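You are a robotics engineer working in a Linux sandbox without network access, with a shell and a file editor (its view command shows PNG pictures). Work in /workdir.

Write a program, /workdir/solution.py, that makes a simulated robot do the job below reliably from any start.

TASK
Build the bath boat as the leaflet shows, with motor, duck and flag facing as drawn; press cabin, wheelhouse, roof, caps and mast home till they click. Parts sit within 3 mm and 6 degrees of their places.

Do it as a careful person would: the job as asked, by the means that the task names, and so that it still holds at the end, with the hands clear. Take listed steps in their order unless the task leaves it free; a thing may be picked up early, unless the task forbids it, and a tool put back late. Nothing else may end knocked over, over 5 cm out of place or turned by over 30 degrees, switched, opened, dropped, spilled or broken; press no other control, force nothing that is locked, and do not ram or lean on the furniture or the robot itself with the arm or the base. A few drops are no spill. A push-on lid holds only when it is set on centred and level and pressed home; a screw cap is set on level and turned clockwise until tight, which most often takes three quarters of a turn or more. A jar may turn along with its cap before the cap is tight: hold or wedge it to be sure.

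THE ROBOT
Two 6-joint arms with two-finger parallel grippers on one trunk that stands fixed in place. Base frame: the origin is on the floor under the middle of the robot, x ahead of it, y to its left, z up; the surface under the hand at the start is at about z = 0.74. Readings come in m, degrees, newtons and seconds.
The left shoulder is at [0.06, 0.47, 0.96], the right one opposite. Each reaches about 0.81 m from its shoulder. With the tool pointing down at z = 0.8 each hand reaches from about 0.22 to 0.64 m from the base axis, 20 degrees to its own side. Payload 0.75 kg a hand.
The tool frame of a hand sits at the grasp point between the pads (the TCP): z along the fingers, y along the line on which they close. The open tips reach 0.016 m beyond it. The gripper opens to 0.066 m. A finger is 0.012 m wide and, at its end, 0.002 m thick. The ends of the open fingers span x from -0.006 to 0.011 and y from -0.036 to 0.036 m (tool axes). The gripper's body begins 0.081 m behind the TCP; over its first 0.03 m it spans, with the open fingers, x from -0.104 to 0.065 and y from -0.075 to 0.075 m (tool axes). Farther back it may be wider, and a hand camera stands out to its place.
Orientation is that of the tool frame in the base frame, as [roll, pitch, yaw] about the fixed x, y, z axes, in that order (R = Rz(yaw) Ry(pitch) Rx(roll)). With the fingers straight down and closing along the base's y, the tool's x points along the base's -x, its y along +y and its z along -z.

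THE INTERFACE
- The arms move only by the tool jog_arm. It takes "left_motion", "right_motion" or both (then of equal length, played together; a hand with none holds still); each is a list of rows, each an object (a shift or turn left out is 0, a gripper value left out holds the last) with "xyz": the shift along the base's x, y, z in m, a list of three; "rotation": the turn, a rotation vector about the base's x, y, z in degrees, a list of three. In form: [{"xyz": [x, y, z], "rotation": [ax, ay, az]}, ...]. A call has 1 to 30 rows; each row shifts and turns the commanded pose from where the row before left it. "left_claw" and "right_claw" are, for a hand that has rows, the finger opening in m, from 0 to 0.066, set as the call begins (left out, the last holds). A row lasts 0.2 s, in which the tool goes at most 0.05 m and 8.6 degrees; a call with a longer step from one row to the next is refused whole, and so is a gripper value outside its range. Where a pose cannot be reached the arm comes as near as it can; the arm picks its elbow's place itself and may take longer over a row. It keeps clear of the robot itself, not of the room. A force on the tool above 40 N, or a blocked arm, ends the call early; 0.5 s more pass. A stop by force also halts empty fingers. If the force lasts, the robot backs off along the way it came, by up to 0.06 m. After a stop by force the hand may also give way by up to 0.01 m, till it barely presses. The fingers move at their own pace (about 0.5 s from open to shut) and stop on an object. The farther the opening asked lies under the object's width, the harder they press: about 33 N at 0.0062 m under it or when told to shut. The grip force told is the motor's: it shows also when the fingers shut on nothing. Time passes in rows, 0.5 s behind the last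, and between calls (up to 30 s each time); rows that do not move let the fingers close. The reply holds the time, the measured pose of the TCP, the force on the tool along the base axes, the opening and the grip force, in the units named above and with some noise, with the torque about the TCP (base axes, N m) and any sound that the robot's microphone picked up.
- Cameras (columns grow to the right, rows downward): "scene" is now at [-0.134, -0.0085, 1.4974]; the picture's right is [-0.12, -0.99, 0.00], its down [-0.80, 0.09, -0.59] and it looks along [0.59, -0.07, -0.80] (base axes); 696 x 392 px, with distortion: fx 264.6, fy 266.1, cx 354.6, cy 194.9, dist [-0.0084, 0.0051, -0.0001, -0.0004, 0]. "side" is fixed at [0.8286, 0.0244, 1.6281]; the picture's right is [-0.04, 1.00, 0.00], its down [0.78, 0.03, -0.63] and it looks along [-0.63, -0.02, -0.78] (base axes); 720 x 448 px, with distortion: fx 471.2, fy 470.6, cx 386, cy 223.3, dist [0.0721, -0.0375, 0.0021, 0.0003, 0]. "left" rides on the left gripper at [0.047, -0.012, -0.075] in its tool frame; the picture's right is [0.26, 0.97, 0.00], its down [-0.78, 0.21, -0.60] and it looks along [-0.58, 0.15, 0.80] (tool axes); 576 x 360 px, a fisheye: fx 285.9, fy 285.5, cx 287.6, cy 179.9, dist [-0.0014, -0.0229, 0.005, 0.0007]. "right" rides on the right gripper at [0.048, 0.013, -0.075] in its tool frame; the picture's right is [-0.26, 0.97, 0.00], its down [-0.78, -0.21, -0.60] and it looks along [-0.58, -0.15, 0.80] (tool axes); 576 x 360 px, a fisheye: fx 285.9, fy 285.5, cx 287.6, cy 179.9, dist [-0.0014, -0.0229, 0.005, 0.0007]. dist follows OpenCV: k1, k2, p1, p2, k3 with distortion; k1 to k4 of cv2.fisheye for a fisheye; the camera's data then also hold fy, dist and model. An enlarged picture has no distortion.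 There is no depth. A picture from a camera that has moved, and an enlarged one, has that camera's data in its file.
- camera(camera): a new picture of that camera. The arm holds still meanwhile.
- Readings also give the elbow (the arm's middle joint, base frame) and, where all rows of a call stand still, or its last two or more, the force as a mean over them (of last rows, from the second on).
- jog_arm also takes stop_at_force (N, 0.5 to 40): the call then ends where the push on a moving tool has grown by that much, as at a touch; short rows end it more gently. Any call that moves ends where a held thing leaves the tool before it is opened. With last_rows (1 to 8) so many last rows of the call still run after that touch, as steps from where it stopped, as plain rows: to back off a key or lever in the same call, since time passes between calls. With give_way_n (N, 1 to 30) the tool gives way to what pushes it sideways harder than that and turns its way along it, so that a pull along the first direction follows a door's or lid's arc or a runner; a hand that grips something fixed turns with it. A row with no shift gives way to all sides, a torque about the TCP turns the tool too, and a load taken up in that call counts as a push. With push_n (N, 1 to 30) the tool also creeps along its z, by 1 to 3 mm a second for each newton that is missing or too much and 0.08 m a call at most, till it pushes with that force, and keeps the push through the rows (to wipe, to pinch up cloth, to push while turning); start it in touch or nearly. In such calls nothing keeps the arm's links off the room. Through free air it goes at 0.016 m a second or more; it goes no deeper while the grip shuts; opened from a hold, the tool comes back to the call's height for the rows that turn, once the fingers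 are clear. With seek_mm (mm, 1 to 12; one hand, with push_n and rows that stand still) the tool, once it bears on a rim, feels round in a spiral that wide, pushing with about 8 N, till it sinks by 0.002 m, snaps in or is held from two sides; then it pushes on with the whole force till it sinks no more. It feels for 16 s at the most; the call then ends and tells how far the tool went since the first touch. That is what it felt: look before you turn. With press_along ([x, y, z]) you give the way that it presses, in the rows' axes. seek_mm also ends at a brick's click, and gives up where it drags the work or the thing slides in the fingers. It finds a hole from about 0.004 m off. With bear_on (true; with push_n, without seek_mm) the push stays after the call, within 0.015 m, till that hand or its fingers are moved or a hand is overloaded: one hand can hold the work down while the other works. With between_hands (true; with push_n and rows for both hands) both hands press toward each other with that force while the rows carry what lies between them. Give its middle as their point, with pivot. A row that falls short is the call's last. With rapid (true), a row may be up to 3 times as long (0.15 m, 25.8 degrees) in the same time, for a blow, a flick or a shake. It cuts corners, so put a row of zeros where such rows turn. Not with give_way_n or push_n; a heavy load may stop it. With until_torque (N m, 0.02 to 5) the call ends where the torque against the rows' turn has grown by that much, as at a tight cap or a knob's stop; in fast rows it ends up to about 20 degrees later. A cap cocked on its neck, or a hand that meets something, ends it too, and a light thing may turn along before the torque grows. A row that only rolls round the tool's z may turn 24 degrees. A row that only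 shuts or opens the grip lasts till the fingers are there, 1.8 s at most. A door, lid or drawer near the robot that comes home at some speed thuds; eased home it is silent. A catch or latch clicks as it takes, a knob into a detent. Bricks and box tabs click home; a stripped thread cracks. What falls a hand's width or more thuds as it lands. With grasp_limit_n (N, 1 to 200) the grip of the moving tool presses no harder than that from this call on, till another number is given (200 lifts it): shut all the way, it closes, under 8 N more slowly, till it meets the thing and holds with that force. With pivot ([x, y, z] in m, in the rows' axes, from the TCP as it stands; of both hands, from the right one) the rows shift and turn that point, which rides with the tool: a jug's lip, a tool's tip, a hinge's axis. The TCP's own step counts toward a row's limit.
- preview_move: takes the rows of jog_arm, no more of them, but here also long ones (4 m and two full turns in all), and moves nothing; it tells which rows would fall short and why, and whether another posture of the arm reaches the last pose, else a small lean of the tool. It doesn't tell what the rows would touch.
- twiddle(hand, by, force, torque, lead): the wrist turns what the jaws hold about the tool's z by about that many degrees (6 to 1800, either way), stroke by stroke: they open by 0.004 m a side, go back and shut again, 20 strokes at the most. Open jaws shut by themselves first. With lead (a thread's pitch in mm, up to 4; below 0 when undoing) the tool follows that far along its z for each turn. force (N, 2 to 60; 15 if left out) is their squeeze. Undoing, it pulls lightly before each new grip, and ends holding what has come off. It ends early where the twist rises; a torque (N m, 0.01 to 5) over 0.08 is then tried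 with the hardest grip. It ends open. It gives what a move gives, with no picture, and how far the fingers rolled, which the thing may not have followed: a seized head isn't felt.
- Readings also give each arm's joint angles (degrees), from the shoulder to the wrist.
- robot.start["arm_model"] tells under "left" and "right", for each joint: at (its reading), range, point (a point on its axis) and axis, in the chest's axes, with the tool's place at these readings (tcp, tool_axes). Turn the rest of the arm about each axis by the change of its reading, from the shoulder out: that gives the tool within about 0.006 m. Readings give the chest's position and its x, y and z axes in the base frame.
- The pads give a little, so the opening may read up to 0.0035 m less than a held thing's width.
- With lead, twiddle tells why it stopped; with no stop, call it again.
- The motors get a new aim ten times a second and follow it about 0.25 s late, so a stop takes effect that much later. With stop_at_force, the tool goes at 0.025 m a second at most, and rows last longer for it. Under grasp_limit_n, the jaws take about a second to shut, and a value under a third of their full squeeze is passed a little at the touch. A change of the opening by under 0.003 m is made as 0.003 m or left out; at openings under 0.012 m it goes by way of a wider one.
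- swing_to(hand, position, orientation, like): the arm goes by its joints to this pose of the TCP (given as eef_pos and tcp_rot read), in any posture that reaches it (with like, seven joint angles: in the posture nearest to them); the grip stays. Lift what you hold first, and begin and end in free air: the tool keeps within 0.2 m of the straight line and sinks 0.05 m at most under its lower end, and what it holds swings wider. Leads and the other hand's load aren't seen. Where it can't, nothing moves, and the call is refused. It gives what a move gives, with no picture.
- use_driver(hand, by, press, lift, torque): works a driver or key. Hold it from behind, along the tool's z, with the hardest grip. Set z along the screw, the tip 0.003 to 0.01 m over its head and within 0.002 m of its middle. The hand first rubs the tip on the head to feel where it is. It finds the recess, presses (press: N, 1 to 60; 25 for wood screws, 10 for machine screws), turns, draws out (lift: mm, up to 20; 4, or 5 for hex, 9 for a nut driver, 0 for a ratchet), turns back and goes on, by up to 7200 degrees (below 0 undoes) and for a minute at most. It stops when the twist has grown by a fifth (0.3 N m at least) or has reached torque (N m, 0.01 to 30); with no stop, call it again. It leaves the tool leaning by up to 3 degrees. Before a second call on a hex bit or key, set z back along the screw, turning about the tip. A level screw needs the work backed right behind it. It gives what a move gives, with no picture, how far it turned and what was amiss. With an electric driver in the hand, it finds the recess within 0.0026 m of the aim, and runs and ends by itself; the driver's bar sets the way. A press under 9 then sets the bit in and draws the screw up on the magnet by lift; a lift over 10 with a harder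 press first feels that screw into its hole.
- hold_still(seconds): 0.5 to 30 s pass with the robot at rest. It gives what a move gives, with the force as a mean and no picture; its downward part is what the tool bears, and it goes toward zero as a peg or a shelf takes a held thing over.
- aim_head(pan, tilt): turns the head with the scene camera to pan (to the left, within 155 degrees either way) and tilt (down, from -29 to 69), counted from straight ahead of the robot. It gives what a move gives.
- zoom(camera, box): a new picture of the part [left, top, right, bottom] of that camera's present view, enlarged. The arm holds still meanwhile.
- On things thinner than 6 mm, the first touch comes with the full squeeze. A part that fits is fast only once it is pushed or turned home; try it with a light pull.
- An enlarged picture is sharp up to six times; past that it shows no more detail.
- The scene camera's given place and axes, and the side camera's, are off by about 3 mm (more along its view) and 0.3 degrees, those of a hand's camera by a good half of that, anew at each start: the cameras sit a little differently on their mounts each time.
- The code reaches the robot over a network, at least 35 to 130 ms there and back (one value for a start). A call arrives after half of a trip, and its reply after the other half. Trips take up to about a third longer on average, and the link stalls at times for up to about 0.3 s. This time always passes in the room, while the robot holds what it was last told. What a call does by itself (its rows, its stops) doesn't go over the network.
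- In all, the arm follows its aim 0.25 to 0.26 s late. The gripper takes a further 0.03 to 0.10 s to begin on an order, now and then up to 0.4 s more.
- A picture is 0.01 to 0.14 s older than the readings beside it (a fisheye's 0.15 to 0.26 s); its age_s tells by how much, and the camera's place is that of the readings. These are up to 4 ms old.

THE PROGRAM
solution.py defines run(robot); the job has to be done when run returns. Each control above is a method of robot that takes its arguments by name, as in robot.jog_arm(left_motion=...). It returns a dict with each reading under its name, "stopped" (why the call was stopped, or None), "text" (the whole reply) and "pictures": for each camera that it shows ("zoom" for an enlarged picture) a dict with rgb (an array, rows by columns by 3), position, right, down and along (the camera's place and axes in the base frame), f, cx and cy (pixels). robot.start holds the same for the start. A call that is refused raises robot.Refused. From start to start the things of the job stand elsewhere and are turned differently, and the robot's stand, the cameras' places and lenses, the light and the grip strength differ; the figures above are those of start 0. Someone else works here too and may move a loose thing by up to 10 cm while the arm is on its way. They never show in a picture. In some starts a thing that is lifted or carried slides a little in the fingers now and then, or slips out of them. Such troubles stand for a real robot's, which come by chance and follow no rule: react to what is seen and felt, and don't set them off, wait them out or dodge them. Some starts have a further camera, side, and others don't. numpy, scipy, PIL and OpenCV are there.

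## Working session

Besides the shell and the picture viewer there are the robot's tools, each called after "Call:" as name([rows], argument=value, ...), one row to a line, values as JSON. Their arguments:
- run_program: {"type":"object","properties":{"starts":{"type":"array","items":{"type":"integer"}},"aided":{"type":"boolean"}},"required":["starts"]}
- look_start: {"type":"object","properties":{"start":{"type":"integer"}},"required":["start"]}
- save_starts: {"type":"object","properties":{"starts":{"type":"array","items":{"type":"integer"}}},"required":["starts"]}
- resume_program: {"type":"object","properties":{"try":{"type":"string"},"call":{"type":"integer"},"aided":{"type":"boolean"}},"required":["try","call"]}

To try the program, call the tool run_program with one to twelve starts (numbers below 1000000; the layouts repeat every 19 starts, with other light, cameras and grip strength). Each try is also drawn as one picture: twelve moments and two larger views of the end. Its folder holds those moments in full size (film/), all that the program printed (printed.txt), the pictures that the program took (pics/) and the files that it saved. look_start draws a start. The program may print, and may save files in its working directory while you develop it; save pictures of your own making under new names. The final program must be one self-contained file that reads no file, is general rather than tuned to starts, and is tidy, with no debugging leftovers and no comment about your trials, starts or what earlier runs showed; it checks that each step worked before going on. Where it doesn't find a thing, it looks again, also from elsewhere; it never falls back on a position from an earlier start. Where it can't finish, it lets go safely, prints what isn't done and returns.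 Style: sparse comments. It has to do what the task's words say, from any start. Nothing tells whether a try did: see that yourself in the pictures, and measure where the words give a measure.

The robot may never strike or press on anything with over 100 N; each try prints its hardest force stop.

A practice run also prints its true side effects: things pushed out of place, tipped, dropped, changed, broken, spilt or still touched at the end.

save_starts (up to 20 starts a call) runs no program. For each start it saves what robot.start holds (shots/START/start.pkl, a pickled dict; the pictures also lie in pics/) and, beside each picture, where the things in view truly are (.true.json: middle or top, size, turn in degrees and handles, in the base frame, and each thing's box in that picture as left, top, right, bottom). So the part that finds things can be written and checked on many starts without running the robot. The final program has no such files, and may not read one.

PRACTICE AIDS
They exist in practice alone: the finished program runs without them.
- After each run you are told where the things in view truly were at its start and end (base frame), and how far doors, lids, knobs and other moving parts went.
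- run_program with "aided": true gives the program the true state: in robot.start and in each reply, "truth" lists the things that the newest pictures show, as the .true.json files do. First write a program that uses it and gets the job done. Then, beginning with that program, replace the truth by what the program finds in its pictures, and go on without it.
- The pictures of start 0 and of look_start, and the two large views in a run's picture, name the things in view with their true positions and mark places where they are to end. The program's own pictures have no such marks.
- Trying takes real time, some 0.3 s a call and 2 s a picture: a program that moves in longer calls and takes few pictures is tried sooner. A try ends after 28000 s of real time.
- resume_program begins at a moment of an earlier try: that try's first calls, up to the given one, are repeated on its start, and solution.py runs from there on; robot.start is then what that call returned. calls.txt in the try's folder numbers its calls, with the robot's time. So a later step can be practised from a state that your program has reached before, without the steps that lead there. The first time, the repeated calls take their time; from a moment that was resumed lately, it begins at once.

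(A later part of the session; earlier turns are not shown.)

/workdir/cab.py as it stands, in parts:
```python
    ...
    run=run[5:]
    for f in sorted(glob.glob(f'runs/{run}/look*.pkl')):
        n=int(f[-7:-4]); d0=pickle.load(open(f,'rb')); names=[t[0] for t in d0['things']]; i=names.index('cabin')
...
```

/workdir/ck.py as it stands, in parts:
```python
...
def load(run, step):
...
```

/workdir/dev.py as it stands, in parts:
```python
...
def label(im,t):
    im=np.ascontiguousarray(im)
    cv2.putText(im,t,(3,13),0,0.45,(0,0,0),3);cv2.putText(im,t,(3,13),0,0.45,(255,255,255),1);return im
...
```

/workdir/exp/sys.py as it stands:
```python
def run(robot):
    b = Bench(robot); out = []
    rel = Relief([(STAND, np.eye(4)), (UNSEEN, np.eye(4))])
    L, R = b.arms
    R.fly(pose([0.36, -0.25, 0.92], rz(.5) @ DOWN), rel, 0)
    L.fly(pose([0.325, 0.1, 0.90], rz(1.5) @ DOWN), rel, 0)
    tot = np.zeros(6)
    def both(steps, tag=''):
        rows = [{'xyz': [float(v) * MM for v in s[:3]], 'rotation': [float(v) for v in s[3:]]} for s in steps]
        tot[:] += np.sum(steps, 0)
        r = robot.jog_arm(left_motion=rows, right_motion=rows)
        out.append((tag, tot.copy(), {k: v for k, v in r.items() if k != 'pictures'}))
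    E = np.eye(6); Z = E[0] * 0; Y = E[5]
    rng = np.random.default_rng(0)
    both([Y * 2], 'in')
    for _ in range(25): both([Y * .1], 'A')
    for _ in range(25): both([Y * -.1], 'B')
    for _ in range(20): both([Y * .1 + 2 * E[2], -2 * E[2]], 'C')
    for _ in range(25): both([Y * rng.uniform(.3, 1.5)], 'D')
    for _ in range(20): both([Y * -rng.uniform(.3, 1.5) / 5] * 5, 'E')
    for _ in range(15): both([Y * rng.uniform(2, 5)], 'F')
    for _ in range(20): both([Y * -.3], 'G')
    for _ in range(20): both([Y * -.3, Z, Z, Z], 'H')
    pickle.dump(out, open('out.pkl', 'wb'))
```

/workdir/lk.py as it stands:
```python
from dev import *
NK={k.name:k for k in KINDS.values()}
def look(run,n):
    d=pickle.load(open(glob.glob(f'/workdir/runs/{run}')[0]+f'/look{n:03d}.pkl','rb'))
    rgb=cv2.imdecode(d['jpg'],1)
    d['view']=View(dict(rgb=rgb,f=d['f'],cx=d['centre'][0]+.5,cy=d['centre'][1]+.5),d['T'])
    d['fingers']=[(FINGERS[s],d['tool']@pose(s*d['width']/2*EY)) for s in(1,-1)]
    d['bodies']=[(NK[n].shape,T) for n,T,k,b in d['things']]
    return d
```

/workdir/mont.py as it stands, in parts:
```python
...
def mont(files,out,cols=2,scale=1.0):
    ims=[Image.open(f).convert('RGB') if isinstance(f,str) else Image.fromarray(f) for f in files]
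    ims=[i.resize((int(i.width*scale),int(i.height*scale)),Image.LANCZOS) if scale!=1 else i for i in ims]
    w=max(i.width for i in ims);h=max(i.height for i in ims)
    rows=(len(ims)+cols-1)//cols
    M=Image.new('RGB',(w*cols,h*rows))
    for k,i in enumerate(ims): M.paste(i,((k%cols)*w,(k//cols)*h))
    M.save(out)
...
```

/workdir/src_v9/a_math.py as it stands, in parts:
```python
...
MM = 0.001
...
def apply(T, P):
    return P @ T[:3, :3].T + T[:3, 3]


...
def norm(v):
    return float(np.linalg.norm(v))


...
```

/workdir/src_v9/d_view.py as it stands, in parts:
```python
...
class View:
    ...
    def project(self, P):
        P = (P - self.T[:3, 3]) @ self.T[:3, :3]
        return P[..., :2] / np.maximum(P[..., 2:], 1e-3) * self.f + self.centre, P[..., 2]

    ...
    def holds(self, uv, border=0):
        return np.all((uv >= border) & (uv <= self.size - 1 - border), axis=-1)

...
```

Call:
run_program(starts=[82,83,85,78,90,72])

```text
start 82: the program ran to its end; ended at 1520 s after 854 calls; force stops 0; side effects: none; picture: runs/038_start82/film.png
truly, at the start (base frame, m): toy boat hull middle [0.406, 0.029, 0.763], turned 105.0 degrees; ballast weight middle [0.462, 0.299, 0.763], turned -173.0 degrees; clockwork motor middle [0.525, 0.245, 0.756], turned 2.0 degrees; paddle wheel middle [0.452, 0.406, 0.775], turned -97.0 degrees; upper deck middle [0.281, 0.4, 0.759], turned -97.0 degrees; duck captain middle [0.354, 0.299, 0.761], turned -156.0 degrees; boat funnel middle [0.377, -0.35, 0.766], turned 126.0 degrees; boat funnel middle [0.296, -0.181, 0.766], turned -175.0 degrees; toy life ring middle [0.432, -0.355, 0.753], turned 101.0 degrees; boat cabin middle [0.37, 0.389, 0.787], turned -97.0 degrees; wheelhouse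 middle [0.296, 0.277, 0.765], turned -138.0 degrees; wheelhouse roof middle [0.388, -0.179, 0.755], turned 154.0 degrees; funnel cap middle [0.362, -0.408, 0.754], turned -63.0 degrees; funnel cap middle [0.292, -0.374, 0.754], turned -90.0 degrees; flag mast middle [0.49, -0.399, 0.754], turned -100.0 degrees; boat parts board middle [0.37, 0.344, 0.747], turned -97.0 degrees
truly, at the end (base frame, m): toy boat hull middle [0.283, -0.01, 0.763], turned -90.0 degrees; ballast weight middle [0.283, -0.028, 0.769], turned 114.0 degrees; clockwork motor middle [0.283, 0.02, 0.77], turned -91.0 degrees; paddle wheel middle [0.281, 0.102, 0.774], turned 90.0 degrees; upper deck middle [0.283, -0.002, 0.807], turned -89.0 degrees; duck captain middle [0.283, -0.037, 0.824], turned -88.0 degrees; boat funnel middle [0.283, 0.008, 0.822], turned -131.0 degrees; boat funnel middle [0.283, 0.038, 0.822], turned 152.0 degrees; toy life ring middle [0.283, -0.101, 0.775], turned -163.0 degrees; boat cabin middle [0.283, -0.002, 0.81], turned -90.0 degrees; wheelhouse middle [0.284, -0.036, 0.825], turned -180.0 degrees; wheelhouse roof middle [0.284, -0.036, 0.848], turned -90.0 degrees; funnel cap middle [0.283, 0.008, 0.847], turned 6.0 degrees; funnel cap middle [0.283, 0.038, 0.847], turned -162.0 degrees; flag mast middle [0.284, -0.091, 0.816], turned -90.0 degrees; boat parts board middle [0.37, 0.344, 0.747], turned -97.0 degrees
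done 14 calls 854 looks 139 real 1621s cpu 101s

start 83: the program ran to its end; ended at 1679 s after 970 calls; force stops 0; side effects: none; picture: runs/038_start83/film.png
truly, at the start (base frame, m): toy boat hull middle [0.373, 0.024, 0.763], turned -85.0 degrees; ballast weight middle [0.413, 0.235, 0.763], turned 163.0 degrees; clockwork motor middle [0.259, 0.169, 0.752], turned 165.0 degrees; paddle wheel middle [0.417, 0.379, 0.775], turned 19.0 degrees; upper deck middle [0.217, 0.372, 0.759], turned -94.0 degrees; duck captain middle [0.27, 0.243, 0.761], turned -67.0 degrees; boat funnel middle [0.366, -0.202, 0.766], turned 39.0 degrees; boat funnel middle [0.432, -0.234, 0.766], turned -59.0 degrees; toy life ring middle [0.271, -0.18, 0.753], turned 178.0 degrees; boat cabin middle [0.307, 0.366, 0.787], turned -94.0 degrees; wheelhouse middle [0.321, 0.221, 0.765], turned -106.0 degrees; wheelhouse roof middle [0.335, -0.331, 0.755], turned -122.0 degrees; funnel cap middle [0.423, -0.358, 0.754], turned 18.0 degrees; funnel cap middle [0.411, -0.304, 0.754], turned 172.0 degrees; flag mast middle [0.29, -0.401, 0.746], turned -80.0 degrees; boat parts board middle [0.309, 0.321, 0.747], turned -94.0 degrees
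truly, at the end (base frame, m): toy boat hull middle [0.322, -0.007, 0.763], turned -39.0 degrees; ballast weight middle [0.336, -0.019, 0.769], turned -32.0 degrees; clockwork motor middle [0.299, 0.012, 0.77], turned -39.0 degrees; paddle wheel middle [0.235, 0.064, 0.774], turned -40.0 degrees; upper deck middle [0.316, -0.002, 0.807], turned -38.0 degrees; duck captain middle [0.337, -0.025, 0.826], turned -77.0 degrees; boat funnel middle [0.285, 0.023, 0.822], turned 2.0 degrees; boat funnel middle [0.309, 0.004, 0.822], turned 55.0 degrees; toy life ring middle [0.392, -0.065, 0.775], turned 169.0 degrees; boat cabin middle [0.316, -0.002, 0.81], turned -40.0 degrees; wheelhouse middle [0.343, -0.023, 0.825], turned 52.0 degrees; wheelhouse roof middle [0.343, -0.023, 0.848], turned -38.0 degrees; funnel cap middle [0.308, 0.004, 0.847], turned 61.0 degrees; funnel cap middle [0.285, 0.023, 0.847], turned -61.0 degrees; flag mast middle [0.384, -0.059, 0.816], turned -39.0 degrees; boat parts board middle [0.309, 0.321, 0.747], turned -94.0 degrees
done 14 calls 970 looks 152 real 1793s cpu 91s

start 85: the program ran to its end; ended at 1593 s after 955 calls; force stops 0; side effects: none; picture: runs/038_start85/film.png
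truly, at the start (base frame, m): toy boat hull middle [0.415, -0.034, 0.763], turned -9.0 degrees; ballast weight middle [0.37, 0.127, 0.763], turned 122.0 degrees; clockwork motor middle [0.524, 0.216, 0.752], turned 81.0 degrees; paddle wheel middle [0.465, 0.289, 0.775], turned -98.0 degrees; upper deck middle [0.266, 0.256, 0.759], turned -86.0 degrees; duck captain middle [0.255, 0.363, 0.749], turned 155.0 degrees; boat funnel middle [0.345, -0.166, 0.758], turned -5.0 degrees; boat funnel middle [0.457, -0.536, 0.751], turned 1.0 degrees; toy life ring middle [0.416, -0.306, 0.753], turned -171.0 degrees; boat cabin middle [0.356, 0.262, 0.787], turned -86.0 degrees; wheelhouse middle [0.319, 0.098, 0.765], turned -149.0 degrees; wheelhouse roof middle [0.386, -0.473, 0.755], turned -52.0 degrees; funnel cap middle [0.47, -0.262, 0.754], turned -40.0 degrees; funnel cap middle [0.334, -0.383, 0.754], turned -7.0 degrees; flag mast middle [0.462, -0.439, 0.754], turned 92.0 degrees; boat parts board middle [0.364, 0.217, 0.747], turned -86.0 degrees
truly, at the end (base frame, m): toy boat hull middle [0.314, -0.051, 0.763], turned -121.0 degrees; ballast weight middle [0.305, -0.068, 0.769], turned -147.0 degrees; clockwork motor middle [0.329, -0.026, 0.77], turned -121.0 degrees; paddle wheel middle [0.372, 0.044, 0.774], turned -121.0 degrees; upper deck middle [0.317, -0.045, 0.807], turned -122.0 degrees; duck captain middle [0.299, -0.074, 0.823], turned -120.0 degrees; boat funnel middle [0.339, -0.01, 0.822], turned 175.0 degrees; boat funnel middle [0.323, -0.036, 0.822], turned 118.0 degrees; toy life ring middle [0.268, -0.128, 0.775], turned -120.0 degrees; boat cabin middle [0.318, -0.045, 0.809], turned -121.0 degrees; wheelhouse middle [0.299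, -0.073, 0.825], turned 58.0 degrees; wheelhouse roof middle [0.299, -0.073, 0.848], turned 58.0 degrees; funnel cap middle [0.338, -0.011, 0.847], turned -19.0 degrees; funnel cap middle [0.323, -0.036, 0.847], turned 15.0 degrees; flag mast middle [0.273, -0.121, 0.816], turned -120.0 degrees; boat trim board middle [0.38, -0.385, 0.752], turned -90.0 degrees
done 15 calls 955 looks 149 real 1734s cpu 106s

start 78: the program ran to its end; ended at 1498 s after 874 calls; force stops 0; side effects: none; picture: runs/038_start78/film.png
truly, at the start (base frame, m): toy boat hull middle [0.435, -0.126, 0.763], turned 162.0 degrees; ballast weight middle [0.464, 0.109, 0.763], turned -50.0 degrees; clockwork motor middle [0.5, 0.354, 0.761], turned 138.0 degrees; paddle wheel middle [0.362, 0.223, 0.775], turned -175.0 degrees; upper deck middle [0.265, 0.265, 0.759], turned -87.0 degrees; duck captain middle [0.414, 0.236, 0.761], turned 103.0 degrees; boat funnel middle [0.47, -0.484, 0.766], turned 63.0 degrees; boat funnel middle [0.441, -0.347, 0.766], turned 78.0 degrees; toy life ring middle [0.313, -0.368, 0.753], turned -164.0 degrees; boat cabin middle [0.341, 0.354, 0.776], turned -93.0 degrees; wheelhouse middle [0.343, 0.134, 0.765], turned 25.0 degrees; wheelhouse roof middle [0.321, -0.305, 0.755], turned -72.0 degrees; funnel cap middle [0.341, -0.451, 0.754], turned -139.0 degrees; funnel cap middle [0.406, -0.401, 0.754], turned 112.0 degrees; flag mast middle [0.413, -0.484, 0.751], turned -24.0 degrees; boat trim board middle [0.364, -0.381, 0.752], turned -93.0 degrees
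truly, at the end (base frame, m): toy boat hull middle [0.326, -0.012, 0.763], turned -150.0 degrees; ballast weight middle [0.31, -0.021, 0.769], turned -104.0 degrees; clockwork motor middle [0.352, 0.003, 0.77], turned -150.0 degrees; paddle wheel middle [0.422, 0.044, 0.774], turned 30.0 degrees; upper deck middle [0.332, -0.008, 0.807], turned -151.0 degrees; duck captain middle [0.302, -0.025, 0.824], turned -150.0 degrees; boat funnel middle [0.342, -0.003, 0.822], turned 134.0 degrees; boat funnel middle [0.367, 0.012, 0.822], turned 66.0 degrees; toy life ring middle [0.248, -0.058, 0.775], turned -164.0 degrees; boat cabin middle [0.333, -0.008, 0.81], turned -150.0 degrees; wheelhouse middle [0.302, -0.025, 0.825], turned -151.0 degrees; wheelhouse roof middle [0.302, -0.025, 0.848], turned -61.0 degrees; funnel cap middle [0.341, -0.003, 0.847], turned -132.0 degrees; funnel cap middle [0.367, 0.012, 0.847], turned -160.0 degrees; flag mast middle [0.256, -0.053, 0.816], turned -150.0 degrees; boat trim board middle [0.364, -0.381, 0.752], turned -93.0 degrees
done 15 calls 874 looks 137 real 1646s cpu 90s

start 90: the program ran to its end; ended at 1506 s after 880 calls; force stops 0; side effects: none; picture: runs/038_start90/film.png
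truly, at the start (base frame, m): toy boat hull middle [0.407, -0.09, 0.763], turned 78.0 degrees; ballast weight middle [0.436, 0.375, 0.751], turned 2.0 degrees; clockwork motor middle [0.467, 0.266, 0.763], turned -89.0 degrees; paddle wheel middle [0.391, 0.115, 0.775], turned -2.0 degrees; upper deck middle [0.228, 0.257, 0.759], turned -89.0 degrees; duck captain middle [0.281, 0.157, 0.761], turned 89.0 degrees; boat funnel middle [0.352, -0.263, 0.766], turned 60.0 degrees; boat funnel middle [0.449, -0.497, 0.766], turned 45.0 degrees; toy life ring middle [0.328, -0.512, 0.752], turned 28.0 degrees; boat cabin middle [0.318, 0.259, 0.787], turned -89.0 degrees; wheelhouse middle [0.325, 0.093, 0.765], turned -57.0 degrees; wheelhouse roof middle [0.264, -0.322, 0.755], turned -67.0 degrees; funnel cap middle [0.377, -0.308, 0.754], turned -172.0 degrees; funnel cap middle [0.405, -0.261, 0.754], turned 6.0 degrees; flag mast middle [0.457, -0.354, 0.751], turned 164.0 degrees; boat parts board middle [0.324, 0.214, 0.747], turned -89.0 degrees
truly, at the end (base frame, m): toy boat hull middle [0.325, -0.022, 0.763], turned -14.0 degrees; ballast weight middle [0.343, -0.026, 0.769], turned 170.0 degrees; clockwork motor middle [0.297, -0.014, 0.77], turned -14.0 degrees; paddle wheel middle [0.218, 0.006, 0.774], turned -15.0 degrees; upper deck middle [0.318, -0.02, 0.807], turned -16.0 degrees; duck captain middle [0.352, -0.03, 0.824], turned -13.0 degrees; boat funnel middle [0.28, -0.01, 0.822], turned 144.0 degrees; boat funnel middle [0.309, -0.017, 0.822], turned 150.0 degrees; toy life ring middle [0.413, -0.044, 0.775], turned -118.0 degrees; boat cabin middle [0.318, -0.02, 0.81], turned -14.0 degrees; wheelhouse middle [0.351, -0.03, 0.825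], turned 74.0 degrees; wheelhouse roof middle [0.351, -0.03, 0.848], turned 164.0 degrees; funnel cap middle [0.308, -0.017, 0.847], turned -144.0 degrees; funnel cap middle [0.279, -0.01, 0.847], turned 159.0 degrees; flag mast middle [0.403, -0.042, 0.816], turned -14.0 degrees; boat trim board middle [0.33, -0.385, 0.752], turned -90.0 degrees
done 15 calls 880 looks 141 real 1693s cpu 114s

start 72: the program ran to its end; ended at 1634 s after 937 calls; force stops 0; side effects: none; picture: runs/038_start72/film.png
truly, at the start (base frame, m): toy boat hull middle [0.339, 0.019, 0.763], turned 158.0 degrees; ballast weight middle [0.377, 0.249, 0.763], turned -20.0 degrees; clockwork motor middle [0.482, 0.231, 0.752], turned -137.0 degrees; paddle wheel middle [0.402, 0.439, 0.775], turned -93.0 degrees; upper deck middle [0.231, 0.423, 0.759], turned -93.0 degrees; duck captain middle [0.477, 0.335, 0.749], turned -57.0 degrees; boat funnel middle [0.491, -0.22, 0.751], turned 105.0 degrees; boat funnel middle [0.352, -0.13, 0.766], turned 127.0 degrees; toy life ring middle [0.39, -0.204, 0.753], turned 127.0 degrees; boat cabin middle [0.321, 0.418, 0.787], turned -93.0 degrees; wheelhouse middle [0.269, 0.259, 0.765], turned -156.0 degrees; wheelhouse roof middle [0.265, -0.327, 0.755], turned 93.0 degrees; funnel cap middle [0.341, -0.359, 0.751], turned 66.0 degrees; funnel cap middle [0.308, -0.176, 0.754], turned -70.0 degrees; flag mast middle [0.237, -0.158, 0.754], turned -2.0 degrees; boat parts board middle [0.323, 0.372, 0.747], turned -93.0 degrees
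truly, at the end (base frame, m): toy boat hull middle [0.331, -0.002, 0.763], turned -27.0 degrees; ballast weight middle [0.347, -0.01, 0.769], turned -45.0 degrees; clockwork motor middle [0.305, 0.012, 0.77], turned -27.0 degrees; paddle wheel middle [0.231, 0.047, 0.774], turned 153.0 degrees; upper deck middle [0.324, 0.002, 0.807], turned -27.0 degrees; duck captain middle [0.355, -0.014, 0.824], turned -30.0 degrees; boat funnel middle [0.315, 0.007, 0.822], turned 14.0 degrees; boat funnel middle [0.288, 0.02, 0.822], turned -121.0 degrees; toy life ring middle [0.411, -0.043, 0.775], turned 138.0 degrees; boat cabin middle [0.324, 0.002, 0.81], turned -27.0 degrees; wheelhouse middle [0.354, -0.014, 0.825], turned -27.0 degrees; wheelhouse roof middle [0.354, -0.014, 0.848], turned -117.0 degrees; funnel cap middle [0.315, 0.006, 0.847], turned 144.0 degrees; funnel cap middle [0.288, 0.02, 0.847], turned 51.0 degrees; flag mast middle [0.402, -0.038, 0.816], turned -28.0 degrees; boat parts board middle [0.324, 0.372, 0.747], turned -93.0 degrees
done 14 calls 937 looks 149 real 1794s cpu 108s
```

```bash
cd /workdir; for s in 82 83 85 78 90 72; do echo == $s; grep -E "TROUBLE|FORCED|MIND|REVISIT|SLIDE|LETGO|LOSE|SITS duck T" runs/038_start$s/log.txt | cut -c1-150 | uniq; grep "SITS paddle" runs/038_start$s/log.txt | tail -1; done; awk '/STEP 5 /,/STEP 8 /' runs/038_start83/log.txt | grep -E "STEP|PLAN|PICK|PUT|LOOK|fit duck|= duck|ENGAG|RELEASE|SITS|DRAG|press|shake|grip|in hand|turn_to|find_again|SETDOWN" | cut -c1-170 | head -120
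```

```text
== 82
[67] LOSE hull
[67] TROUBLE the hull is not where it was
[289] FORCED wheel -1
[451] SITS duck True [-0.2, -0.2, 0.1] [-0.1, 0.0, 1.2]
[847] MIND wheel
[852] REVISIT paddle wheel True [-0.2, -1.8, -0.8] [-0.2, 0.0, -0.1]
[852] MIND wheel done [-0.2, -1.8, -0.8] [-0.2, 0.0, -0.1]
[327] SITS paddle wheel True [0.7, 1.0, 0.4] [-0.3, 0.0, -0.5]
== 83
[231] FORCED wheel -1
[287] SLIDE [-0.1, 0.8, -0.1]
[454] SITS duck True [0.0, 0.0, 0.2] [-0.4, 0.3, -0.8]
[571] TROUBLE the roof is not square in its seat
[964] MIND wheel
[968] REVISIT paddle wheel True [-0.4, 0.4, -0.1] [0.2, -0.0, -0.7]
[968] MIND wheel done [-0.4, 0.4, -0.1] [0.2, -0.0, -0.7]
[294] SITS paddle wheel True [0.1, 0.5, 0.1] [-0.5, -0.0, -0.7]
== 85
[230] FORCED wheel 1
[287] SLIDE [-3.0, -0.6, 0.3]
[492] SITS duck True [-0.2, -0.0, 0.1] [0.0, 0.2, 1.6]
[926] MIND wheel
[932] REVISIT paddle wheel True [-0.2, 3.3, 0.2] [-0.0, -0.0, 0.1]
[945] SLIDE [1.9, -0.8, 0.2]
[953] MIND wheel done [-0.2, 1.2, 0.2] [0.4, 0.0, -0.3]
[953] SITS paddle wheel True [-0.2, 1.2, 0.2] [0.4, 0.0, -0.3]
== 78
[162] FORCED wheel -1
[402] SITS duck True [-0.2, -0.2, 0.1] [0.2, -0.2, 1.3]
[844] MIND wheel
[849] REVISIT paddle wheel True [0.6, -2.0, 0.4] [0.3, -0.0, 0.5]
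[865] SLIDE [-2.2, 3.1, 0.4]
[872] MIND wheel done [0.6, 0.2, 0.2] [-0.1, 0.0, -0.1]
[872] SITS paddle wheel True [0.6, 0.2, 0.2] [-0.1, 0.0, -0.1]
== 90
[205] FORCED wheel -1
[394] SITS duck True [0.1, -0.1, 0.2] [0.2, 0.7, -1.9]
[852] MIND wheel
[856] REVISIT paddle wheel True [0.9, -3.3, 0.2] [0.3, 0.0, -0.4]
[870] SLIDE [-0.4, -4.4, 0.2]
[878] MIND wheel done [1.0, -0.2, 0.1] [-0.1, 0.0, -0.4]
[878] SITS paddle wheel True [1.0, -0.2, 0.1] [-0.1, 0.0, -0.4]
== 72
[226] FORCED wheel -1
[463] SITS duck True [-0.1, 0.1, 0.3] [-0.1, 0.2, -1.1]
[930] MIND wheel
[935] REVISIT paddle wheel True [0.5, -1.6, 0.2] [0.2, 0.0, -0.4]
[935] MIND wheel done [0.5, -1.6, 0.2] [0.2, 0.0, -0.4]
[264] SITS paddle wheel True [-0.4, -0.2, 0.1] [-0.6, -0.0, -0.3]
[412] STEP 5 duck call 412
[412] SITS duck False [-236.2, 141.2, -63.9] [-0.2, 0.2, -23.3]
[412] PLAN duck left final True cost 1.5 lean 0->0 w17 goal [0.347, -0.017, 0.811]  t 0
[412] SITS duck False [-236.2, 141.2, -63.9] [-0.2, 0.2, -23.3]
[412] PICK duck
[415]   LOOK 65 l ['duck']
[416]     fit duck         ok  e0.58 p1.7 n300 m0 [-0.1, -0.1, 0.4] [-0.1, -0.2, -0.7]
[416]     = duck at [0.2701, 0.246, 0.7616] yaw -66.6 tilt 0.0 sd [0.3, 0.3, 0.5] [0.4, 0.4, 1.0]
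[418]   l grip 26.6 -> 27.0 F [1, -2, 4] 0.0
[419]   LOOK 66 l ['duck']
[420]     fit duck         ok  e0.51 p1.6 n300 m0 [0.1, 0.1, 0.2] [0.0, 0.1, -0.3]
[420]     = duck at [0.2701, 0.246, 0.7616] yaw -66.9 tilt 0.0 sd [0.2, 0.2, 0.4] [0.3, 0.3, 0.8]
[428]   l grip 0.0 -> 15.7 F [-1, -1, 4] 33.0
[430] PUT duck
[434]   LOOK 67 l ['duck', 'hull', 'deck']
[435]     fit duck         ok  e0.45 p0.9 n300 m0 [-0.0, 0.0, 0.2] [0.1, -0.1, 0.9]
[435]     = duck at [0.3508, -0.0238, 0.862] yaw -42.3 tilt 0.2 sd [0.3, 0.2, 0.6] [0.6, 0.6, 0.8]
[435]     in hand [-0.4, -0.0, -0.5] [0.1, 1.0, -0.8] offset [2.6, -5.6, 37.3] tilt 0.2
[437]   LOOK 68 l ['duck', 'hull', 'deck']
[438]     fit duck         ok  e0.46 p0.9 n300 m1 [0.0, 0.0, 0.0] [-0.1, -0.1, 1.0]
[438]     = duck at [0.3501, -0.0202, 0.8468] yaw -42.1 tilt 0.6 sd [0.3, 0.2, 0.5] [0.6, 0.6, 0.7]
[438]     in hand [-0.4, 0.0, -0.5] [0.1, 1.1, -1.6] offset [1.9, -1.9, 22.2] tilt 0.6
[440]   LOOK 69 l ['duck', 'hull', 'deck']
[441]     fit duck         ok  e0.46 p1.0 n300 m0 [0.1, -0.1, 0.2] [0.1, 0.2, 0.8]
[441]     = duck at [0.3488, -0.0186, 0.8381] yaw -42.3 tilt 0.5 sd [0.3, 0.2, 0.5] [0.5, 0.6, 0.7]
[441]     in hand [-0.4, 0.0, -0.6] [0.0, 0.9, -2.3] offset [0.5, -0.2, 13.6] tilt 0.5
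[441]   ENGAGE entry 8.0
[446]   ENGAGED aside [0. 0. 0.]
[447]   DRAG [-0.5, 0.5, 0.5]
[447]   LOOK 70 l ['duck', 'hull', 'deck']
[448]     fit duck         ok  e0.44 p0.9 n300 m0 [-0.0, 0.0, -0.0] [-0.1, -0.1, -0.0]
[448]     = duck at [0.3477, -0.0178, 0.8249] yaw -42.9 tilt 1.0 sd [0.3, 0.3, 0.6] [0.6, 0.6, 0.7]
[448]     in hand [-0.4, 0.0, -0.6] [0.0, 1.0, -2.3] offset [-0.1, 0.4, 0.3] tilt 1.0
[449]   press 3 [-3.1, 5.6, -2.4] h 0.5 ([-0.7, 1.4, 0.5], [0.5, 0.8, -0.2]) w15.7 
[449]   DRAG [-0.7, 1.4, 0.5]
[449]   RELEASE at 0.5
[450]   l grip 26.6 -> 26.7 F [1, -2, 0] 0.0
[453]   l grip 66.0 -> 65.7 F [-6, 10, -2] 0.0
[453]   LOOK 71 l ['duck', 'hull', 'deck']
[454]     fit duck         ok  e0.60 p1.9 n300 m2 [0.5, 0.2, 1.3] [-0.1, 0.5, -1.0]
[454]     = duck at [0.3477, -0.0174, 0.8249] yaw -43.4 tilt 0.5 sd [0.3, 0.2, 0.5] [0.6, 0.6, 0.9]
[454] PUT done, snapped False
[454] SITS duck True [0.0, 0.0, 0.2] [-0.4, 0.3, -0.8]
[454] STEP 6 wheelhouse call 454
[454] SITS wheelhouse False [-181.3, 159.8, -61.3] [-89.1, -15.5, 15.7]
[454] PLAN wheelhouse left final False cost 7.1 lean 40->50 w34 goal [0.37, 0.15, 0.74]  t 0
[454] PICK wheelhouse
[458]   LOOK 72 l ['wheelhouse']
[461]   l grip 44.0 -> 43.7 F [1, 0, 3] 0.1
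[462]   LOOK 73 l ['wheelhouse']
[471]   l grip 0.0 -> 32.9 F [-5, 1, 3] 33.5
[473] SETDOWN wheelhouse
[477]   LOOK 74 l ['wheelhouse']
[478]     in hand [0.5, -0.0, -0.5] [0.7, -0.8, 0.7] offset [4.2, -3.2, 31.3] tilt 0.5
[480]   LOOK 75 l ['wheelhouse']
[481]     in hand [0.4, -0.1, -0.7] [0.9, -1.0, 0.6] offset [-0.8, -0.1, 11.6] tilt 0.9
[485]   RELEASE at 1.0
[486]   l grip 44.0 -> 43.9 F [-1, 0, 0] 0.0
[489]   l grip 66.0 -> 65.9 F [-4, 3, 1] 0.1
[489]   LOOK 76 l ['wheelhouse']
[490] SITS wheelhouse False [-98.1, 138.3, -65.3] [-0.0, -0.1, -15.8]
[490] PLAN wheelhouse left final True cost 2.0 lean 0->0 w34 goal [0.347, -0.017, 0.805]  t 0
[490] SITS wheelhouse False [-98.1, 138.3, -65.3] [-0.0, -0.1, -15.8]
[490] PICK wheelhouse
[493]   LOOK 77 l ['wheelhouse']
[496]   l grip 44.0 -> 43.9 F [-3, 2, 3] 0.1
[497]   LOOK 78 l ['wheelhouse']
[506]   l grip 0.0 -> 32.9 F [-7, 7, 2] 33.2
[508] PUT wheelhouse
[511]   LOOK 79 l ['wheelhouse', 'hull', 'deck']
[512]     in hand [-0.8, 0.2, -2.3] [-0.5, -1.9, -0.0] offset [0.1, -1.7, 31.9] tilt 1.1
[514]   LOOK 80 l ['wheelhouse', 'hull', 'deck']
[515]     in hand [-0.7, 0.1, -2.4] [-0.5, -1.8, 0.0] offset [0.2, -1.4, 20.4] tilt 0.7
[517]   LOOK 81 l ['wheelhouse', 'hull', 'deck']
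[518]     in hand [-0.7, 0.1, -2.4] [-0.5, -1.8, 0.0] offset [-0.2, 1.2, 7.9] tilt 1.0
[518]   ENGAGE entry 6.0
[523]   ENGAGED aside [0. 0. 0.]
[524]   DRAG [-0.1, -1.0, 1.4]
[524]   LOOK 82 l ['wheelhouse', 'hull', 'deck']
[525]     in hand [-0.7, -0.1, -2.4] [-0.2, -1.8, 0.1] offset [0.6, -1.2, 1.2] tilt 0.8
[526]   press 10 [-0.9, 1.2, 9.1] h 0.8 ([0.7, -1.2, 0.8], [0.4, -0.8, -0.2]) w32.8 
[527]   press 16 [1.6, -3.3, 15.9] h -0.3 ([0.7, -0.6, -0.3], [0.5, -0.6, -0.3]) w32.8 CLICK
[528]   press 3 [4.0, -6.3, 4.7] h -0.3 ([0.4, -0.7, -0.3], [0.3, -0.8, -0.2]) w32.8 CLICK
[528]   DRAG [0.4, -0.7, -0.3]
[528]   RELEASE at -0.3
[529]   l grip 44.0 -> 43.8 F [9, -15, 4] 0.0
[532]   l grip 66.0 -> 65.8 F [2, -3, 1] 0.0
[532]   LOOK 83 l ['wheelhouse', 'hull', 'deck']
[533] PUT done, snapped True
[533] STEP 7 roof call 533
[533] SITS roof False [242.0, 201.8, -93.7] [-0.3, 0.1, 9.9]
[533] PLAN roof right final True cost 2.2 lean 10->10 w40 goal [0.347, -0.016, 0.84]  t 0
[533] SITS roof False [242.0, 201.8, -93.7] [-0.3, 0.1, 9.9]
[533] PICK roof
[537]   LOOK 84 r ['roof']
[540]   r grip 50.0 -> 50.1 F [-2, 0, 3] 0.0
[541]   LOOK 85 r ['roof']
[550]   r grip 0.0 -> 38.7 F [-3, -1, 4] 33.4
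[552] PUT roof
[554]   LOOK 86 r ['roof', 'hull', 'deck', 'wheelhouse']
[555]     in hand [2.6, 0.0, 3.3] [-0.3, -3.0, 0.1] offset [4.4, 8.5, 21.7] tilt 3.9
[557]   LOOK 87 r ['roof', 'hull', 'deck', 'wheelhouse']
[558]     in hand [2.6, 0.1, 3.5] [-0.2, -2.9, -0.0] offset [0.8, 2.4, 20.7] tilt 2.0
[560]   LOOK 88 r ['roof', 'hull', 'deck', 'wheelhouse']
[561]     in hand [2.4, -0.0, 3.8] [0.2, -3.2, 0.0] offset [0.6, -0.3, 9.0] tilt 2.6
[561]   ENGAGE entry 6.4
[567]   ENGAGED aside [0. 0. 0.]
[568]   DRAG [-0.9, -0.8, 2.6]
[568]   LOOK 89 r ['roof', 'hull', 'deck', 'wheelhouse']
[569]     in hand [3.0, -0.3, 3.7] [2.3, 0.4, 1.7] offset [-0.0, -0.3, 2.4] tilt 4.4
[572]   r grip 0.0 -> 38.9 F [8, 12, -2] 33.1
[572] SITS roof False [1.0, 0.9, 21.6] [-4.4, -0.5, -2.0]
[572] PLAN roof right final False cost 4.4 lean 6->11 w40 goal [0.31, -0.29, 0.748] hold t 996.4
[572] SETDOWN roof
[575]   LOOK 90 r ['roof']
[576]     in hand [3.1, -0.2, 3.6] [1.9, 1.0, 1.3] offset [3.5, 3.3, 33.4] tilt 0.9
[578]   LOOK 91 r ['roof']
[579]     in hand [3.0, -0.2, 3.7] [1.5, 0.2, 1.4] offset [1.3, 0.2, 12.4] tilt 1.0
[582]   RELEASE at 1.4
[583]   r grip 50.0 -> 49.9 F [-2, 0, 0] 0.1
```

```bash
cd /workdir && awk '/STEP 7 /,0' runs/038_start83/log.txt | grep -E "STEP|PLAN|PUT|LOOK .*hull|TROUBLE|press|shake|DRAG|fit hull|fit deck" | cut -c1-140 | head -70; awk '/STEP 7 /,/STEP 8/' runs/038_start83/log.txt | sed -n '/\[561\]   ENGAGE/,/\[572\] PLAN/p' | cut -c1-190; cat > crops.py <<'E'
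from lk import *
import sys
run=sys.argv[1]; ims=[]
for f in sorted(glob.glob(f'runs/{run}/look*.pkl')):
    n=int(f[-7:-4]); d0=pickle.load(open(f,'rb')); names=[t[0] for t in d0['things']]; i=names.index('duck')
    T=d0['things'][i][1]
    if T[2,3]<0.8 or d0['held']==i: continue
    d=look(run,n); view=d['view']; c=apply(T,np.array([0,0,.014])); dist=norm(c-view.T[:3,3]); uv,z=view.project(c)
    if dist>0.2 or z<0 or not view.holds(uv): continue
    r=int(32*MM*view.f/dist); S=230/(2*r); M=np.array([[S,0,115-uv[0]*S],[0,S,115-uv[1]*S]])
    ims.append(label(cv2.warpAffine(np.ascontiguousarray(view.rgb),M,(230,230),flags=cv2.INTER_CUBIC),f"{n} c{d0['call']}"))
mont(ims[:int(sys.argv[2])],'t.png',6)
E
OMP_NUM_THREADS=1 python3 crops.py 038_start83 36
```

```text
[533] STEP 7 roof call 533
[533] PLAN roof right final True cost 2.2 lean 10->10 w40 goal [0.347, -0.016, 0.84]  t 0
[552] PUT roof
[554]   LOOK 86 r ['roof', 'hull', 'deck', 'wheelhouse']
[555]     fit hull         ok  e0.54 p1.1 n183 m1 [-0.2, 0.1, 0.2] [0.2, -0.1, -0.2]
[555]     fit deck         ok  e0.57 p1.5 n300 m1 [-0.0, -0.0, 0.2] [-0.1, 0.1, 0.2]
[557]   LOOK 87 r ['roof', 'hull', 'deck', 'wheelhouse']
[558]     fit hull         ok  e0.59 p1.9 n198 m1 [0.1, 0.1, -0.3] [0.1, -0.0, 0.1]
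[558]     fit deck         ok  e0.72 p1.8 n300 m0 [0.1, 0.1, -0.1] [-0.0, 0.1, -0.0]
[560]   LOOK 88 r ['roof', 'hull', 'deck', 'wheelhouse']
[561]     fit hull         ok  e0.61 p2.0 n195 m3 [0.3, 0.1, -0.6] [0.1, -0.1, -0.0]
[561]     fit deck         ok  e0.67 p1.9 n300 m0 [0.1, 0.1, -0.1] [0.1, -0.1, -0.0]
[568]   DRAG [-0.9, -0.8, 2.6]
[568]   LOOK 89 r ['roof', 'hull', 'deck', 'wheelhouse']
[569]     fit hull         ok  e0.72 p1.5 n175 m5 [-0.0, 0.2, 0.6] [0.3, -0.2, -0.1]
[569]     fit deck         ok  e0.70 p1.9 n277 m2 [-0.2, 0.5, -0.0] [0.0, 0.1, 1.5]
[571] TROUBLE the roof is not square in its seat
[572] PLAN roof right final False cost 4.4 lean 6->11 w40 goal [0.31, -0.29, 0.748] hold t 996.4
[576]     fit hull         ok  e0.56 p1.1 n238 m2 [-0.5, 0.5, -1.4] [-0.1, 0.0, 0.8]
[579]     fit hull         ok  e0.52 p1.0 n227 m1 [0.1, 0.9, -0.5] [0.1, -0.0, 0.0]
[587]     fit hull         ok  e0.61 p0.9 n300 m1 [-0.1, 0.7, -0.1] [-0.0, -0.0, 0.1]
[587]     fit deck         ok  e0.47 p0.8 n300 m1 [-0.3, -0.3, 0.0] [-0.0, -0.1, -0.1]
[587] PLAN roof right final True cost 2.1 lean 10->10 w40 goal [0.345, -0.017, 0.84]  t 0
[603] PUT roof
[605]   LOOK 95 r ['roof', 'hull', 'deck', 'wheelhouse']
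[606]     fit hull         ok  e0.54 p1.7 n300 m0 [0.0, -0.0, -0.2] [0.1, 0.0, -0.0]
[606]     fit deck         ok  e0.48 p1.4 n300 m8 [0.2, 0.2, -0.1] [0.2, -0.3, -0.9]
[608]   LOOK 96 r ['roof', 'hull', 'deck', 'wheelhouse']
[609]     fit hull         ok  e0.53 p1.7 n300 m0 [0.1, -0.0, -0.1] [-0.0, 0.0, 0.1]
[609]     fit deck         ok  e0.52 p1.5 n300 m4 [0.3, 0.2, -0.0] [-0.0, -0.2, -0.5]
[611]   LOOK 97 r ['roof', 'hull', 'deck', 'wheelhouse']
[612]     fit hull         ok  e0.54 p1.5 n300 m2 [-0.4, -0.1, 0.0] [-0.0, 0.1, 0.1]
[612]     fit deck         ok  e0.55 p1.6 n300 m1 [-0.1, -0.0, 0.3] [-0.0, -0.1, -0.3]
[618]   DRAG [-0.1, 1.2, 2.2]
[618]   LOOK 98 r ['roof', 'hull', 'deck', 'wheelhouse']
[619]     fit hull         ok  e0.55 p1.5 n300 m0 [0.0, -0.0, -0.1] [-0.0, 0.0, 0.0]
[619]     fit deck         ok  e0.58 p1.7 n300 m1 [0.1, 0.4, 0.3] [-0.1, -0.0, -0.4]
[620]   press 10 [-1.2, -1.8, 9.4] h 1.2 ([-0.3, 0.3, 1.2], [1.6, -1.1, 0.0]) w38.7 
[621]   press 16 [6.4, 9.8, 17.8] h 1.0 ([-0.3, 0.3, 1.0], [1.6, -1.1, 0.0]) w38.7 
[622]   press 21 [0.6, 1.9, 19.6] h 0.8 ([-0.3, 0.3, 0.8], [1.4, -1.1, 0.1]) w38.7 
[623]   press 26 [2.4, 3.0, 23.4] h -0.1 ([-0.4, -0.3, -0.1], [1.6, -1.1, 0.3]) w38.9 CLICK
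[624]   press 3 [-2.4, -3.5, 5.2] h 0.4 ([0.6, 0.7, 0.4], [1.6, -1.1, -0.0]) w38.7 CLICK
[624]   DRAG [0.6, 0.7, 0.4]
[628]   LOOK 99 r ['roof', 'hull', 'deck', 'wheelhouse']
[629]     fit hull         ok  e0.50 p1.6 n300 m1 [-0.3, -0.8, 0.3] [0.0, 0.1, 0.1]
[629]     fit deck         ok  e0.59 p1.9 n300 m1 [0.1, -0.1, 0.5] [0.0, -0.1, 0.6]
[629] PUT done, snapped True
[629] STEP 8 funnel call 629
[629] PLAN funnel right final True cost 0.3 lean 0->0 w22 goal [0.29, 0.032, 0.805]  t 0
[645] PUT funnel
[647]   LOOK 102 r ['funnel', 'hull', 'cabin']
[648]     fit hull         ok  e0.51 p1.9 n300 m2 [0.0, 0.7, -0.5] [0.0, -0.0, -0.2]
[648]     fit deck         ok  e0.72 p2.3 n231 m1 [-0.0, 0.4, 0.5] [-0.1, -0.1, 0.0]
[650]   LOOK 103 r ['funnel', 'hull', 'cabin']
[651]     fit hull         ok  e0.49 p1.9 n292 m0 [0.1, 0.1, -0.1] [-0.0, -0.1, -0.0]
[651]     fit deck         ok  e0.68 p2.3 n290 m1 [-0.1, 0.3, 0.4] [-0.1, -0.0, 0.0]
[653]   LOOK 104 r ['funnel', 'hull', 'cabin']
[654]     fit hull         ok  e0.53 p2.0 n286 m1 [0.1, -0.0, -0.4] [-0.1, -0.0, -0.0]
[654]     fit deck         ok  e0.61 p2.2 n300 m0 [-0.2, 0.1, 0.4] [-0.0, -0.1, 0.0]
[663]   LOOK 105 r ['funnel', 'hull', 'cabin']
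[664]     fit hull         BAD e0.13 p0.8 n268 m9 [0.9, 0.1, -0.2] [0.0, -0.1, 1.2]
[664]     fit hull         ok  e0.50 p1.9 n281 m0 [-0.0, -0.1, -0.1] [-0.1, -0.1, -0.0]
[664]     fit deck         ok  e0.63 p2.2 n300 m1 [-0.1, 0.0, 0.5] [0.0, -0.0, 0.1]
[674]   DRAG [-0.2, 1.1, -0.4]
[678]   LOOK 106 r ['funnel', 'hull', 'cabin']
[679]     fit hull         ok  e0.51 p1.9 n300 m0 [0.0, -0.0, -0.1] [-0.0, 0.0, -0.0]
[679]     fit deck         ok  e0.53 p1.9 n300 m0 [-0.1, 0.0, 0.3] [0.1, 0.0, -0.0]
[679] PUT done, snapped False
[679] STEP 9 funnel call 679
[679] PLAN funnel right final True cost 0.3 lean 0->0 w22 goal [0.309, 0.01, 0.805]  t 0
[561]   ENGAGE entry 6.4
[562]   r go p[0.3507, -0.0204, 0.8701] off [-0.2, -1.4, -3.8] [-0.2, -0.0, -0.0] F [3, 6, 3] w38.7  q 0+0+0-
[562]       miss [0.4, 1.6, 3.8] [2.3, -1.6, 0.3] h 5.1
[563]   r go p[0.3506, -0.0187, 0.8754] off [0.1, 1.2, 2.6] [0.3, 0.0, -0.4] F [10, 17, -1] w38.7  q 0-++-+
[563]       miss [-0.1, -1.4, -2.6] [-0.5, -0.3, 0.4] h 10.5
[564]   r go p[0.3515, -0.0199, 0.8728] off [1.0, 0.1, -0.1] [0.0, -0.3, -0.0] F [10, 17, -1] w38.7  q 0-+---
[564]       miss [-1.2, -0.1, 0.0] [-0.3, 0.1, 0.1] h 7.9
[565]   r go p[0.3515, -0.0201, 0.8736] off [1.0, -0.1, 0.9] [-0.1, -0.2, -0.1] F [4, 5, -4] w38.7  q 0-++--
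[565]       miss [-1.2, 0.1, -0.8] [-0.3, 0.1, 0.1] h 8.7
[566]   r go p[0.3493, -0.0204, 0.8696] off [-1.1, -0.2, 2.5] [0.1, 0.4, -0.2] F [8, 14, -1] w38.9 T q +-+---
[566]       miss [1.3, 0.3, -2.8] [-0.7, -0.5, 0.2] h 4.7
[567]   r go p[0.3495, -0.0209, 0.8678] off [-0.5, -0.4, 2.2] [0.0, 0.5, -0.1] F [9, 14, 0] w38.9 T q +-+--+
[567]       miss [0.9, 0.8, -2.3] [-0.8, -0.2, 0.1] h 2.9
[567]   ENGAGED aside [0. 0. 0.]
[568]   r go p[0.3494, -0.021, 0.8675] off [-0.5, -0.4, 2.4] [0.1, 0.5, -0.1] F [6, 11, 0] w38.9 T q +-+--+
[568]       miss [0.9, 0.8, -2.6] [-0.9, -0.1, 0.0] h 2.6
[568]   DRAG [-0.9, -0.8, 2.6]
[568]   LOOK 89 r ['roof', 'hull', 'deck', 'wheelhouse']
[569]     fit hull         ok  e0.72 p1.5 n175 m5 [-0.0, 0.2, 0.6] [0.3, -0.2, -0.1]
[569]     fit life ring    ok  e0.47 p1.3 n300 m2 [-0.5, -2.6, -2.1] [0.1, -0.1, 0.1]
[569]     fit deck         ok  e0.70 p1.9 n277 m2 [-0.2, 0.5, -0.0] [0.0, 0.1, 1.5]
[569]     fit roof         ok  e0.51 p2.5 n300 m0 [-0.0, -0.0, 0.0] [-0.2, 0.3, -0.2]
[569]     fit wheelhouse   ok  e0.68 p-0.2 n261 m1 [0.1, 0.0, -0.4] [0.2, 0.1, 0.1]
[569]     = roof at [0.3455, -0.0173, 0.8502] yaw -133.9 tilt 4.2 sd [0.3, 0.3, 0.5] [0.6, 0.6, 0.4]
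[569]     = deck at [0.3193, 0.006, 0.8077] yaw -42.1 tilt 0.2 sd [0.2, 0.2, 0.3] [0.1, 0.1, 0.2]
[569]     = hull at [0.3253, -0.0001, 0.7632] yaw -43.6 tilt 0.1 sd [0.3, 0.3, 0.3] [0.1, 0.1, 0.2]
[569]     = wheelhouse at [0.345, -0.0169, 0.8257] yaw -131.6 tilt 0.3 sd [0.2, 0.2, 0.4] [0.2, 0.2, 0.3]
[569]     in hand [3.0, -0.3, 3.7] [2.3, 0.4, 1.7] offset [-0.0, -0.3, 2.4] tilt 4.4
[570]   r go p[0.348, -0.0213, 0.8719] off [-1.4, -0.3, -1.0] [-0.0, 0.3, -0.1] F [5, 8, -4] w38.9  q +-+--+
[570]       miss [1.4, 0.3, 1.2] [-0.4, -0.0, 0.1] h 7.2
[571]   r go p[0.3487, -0.0219, 0.886] off [-0.6, -0.6, -0.0] [-0.4, 0.4, 0.1] F [8, 12, -2] w38.9  q +-+-0-
[571]       miss [0.7, 0.9, 0.1] [-0.7, 0.4, -0.3] h 21.3
[571] TROUBLE the roof is not square in its seat
[572]   r grip 0.0 -> 38.9 F [8, 12, -2] 33.1
[572] SITS roof False [1.0, 0.9, 21.6] [-4.4, -0.5, -2.0]
[572] PLAN roof right final False cost 4.4 lean 6->11 w40 goal [0.31, -0.29, 0.748] hold t 996.4
```

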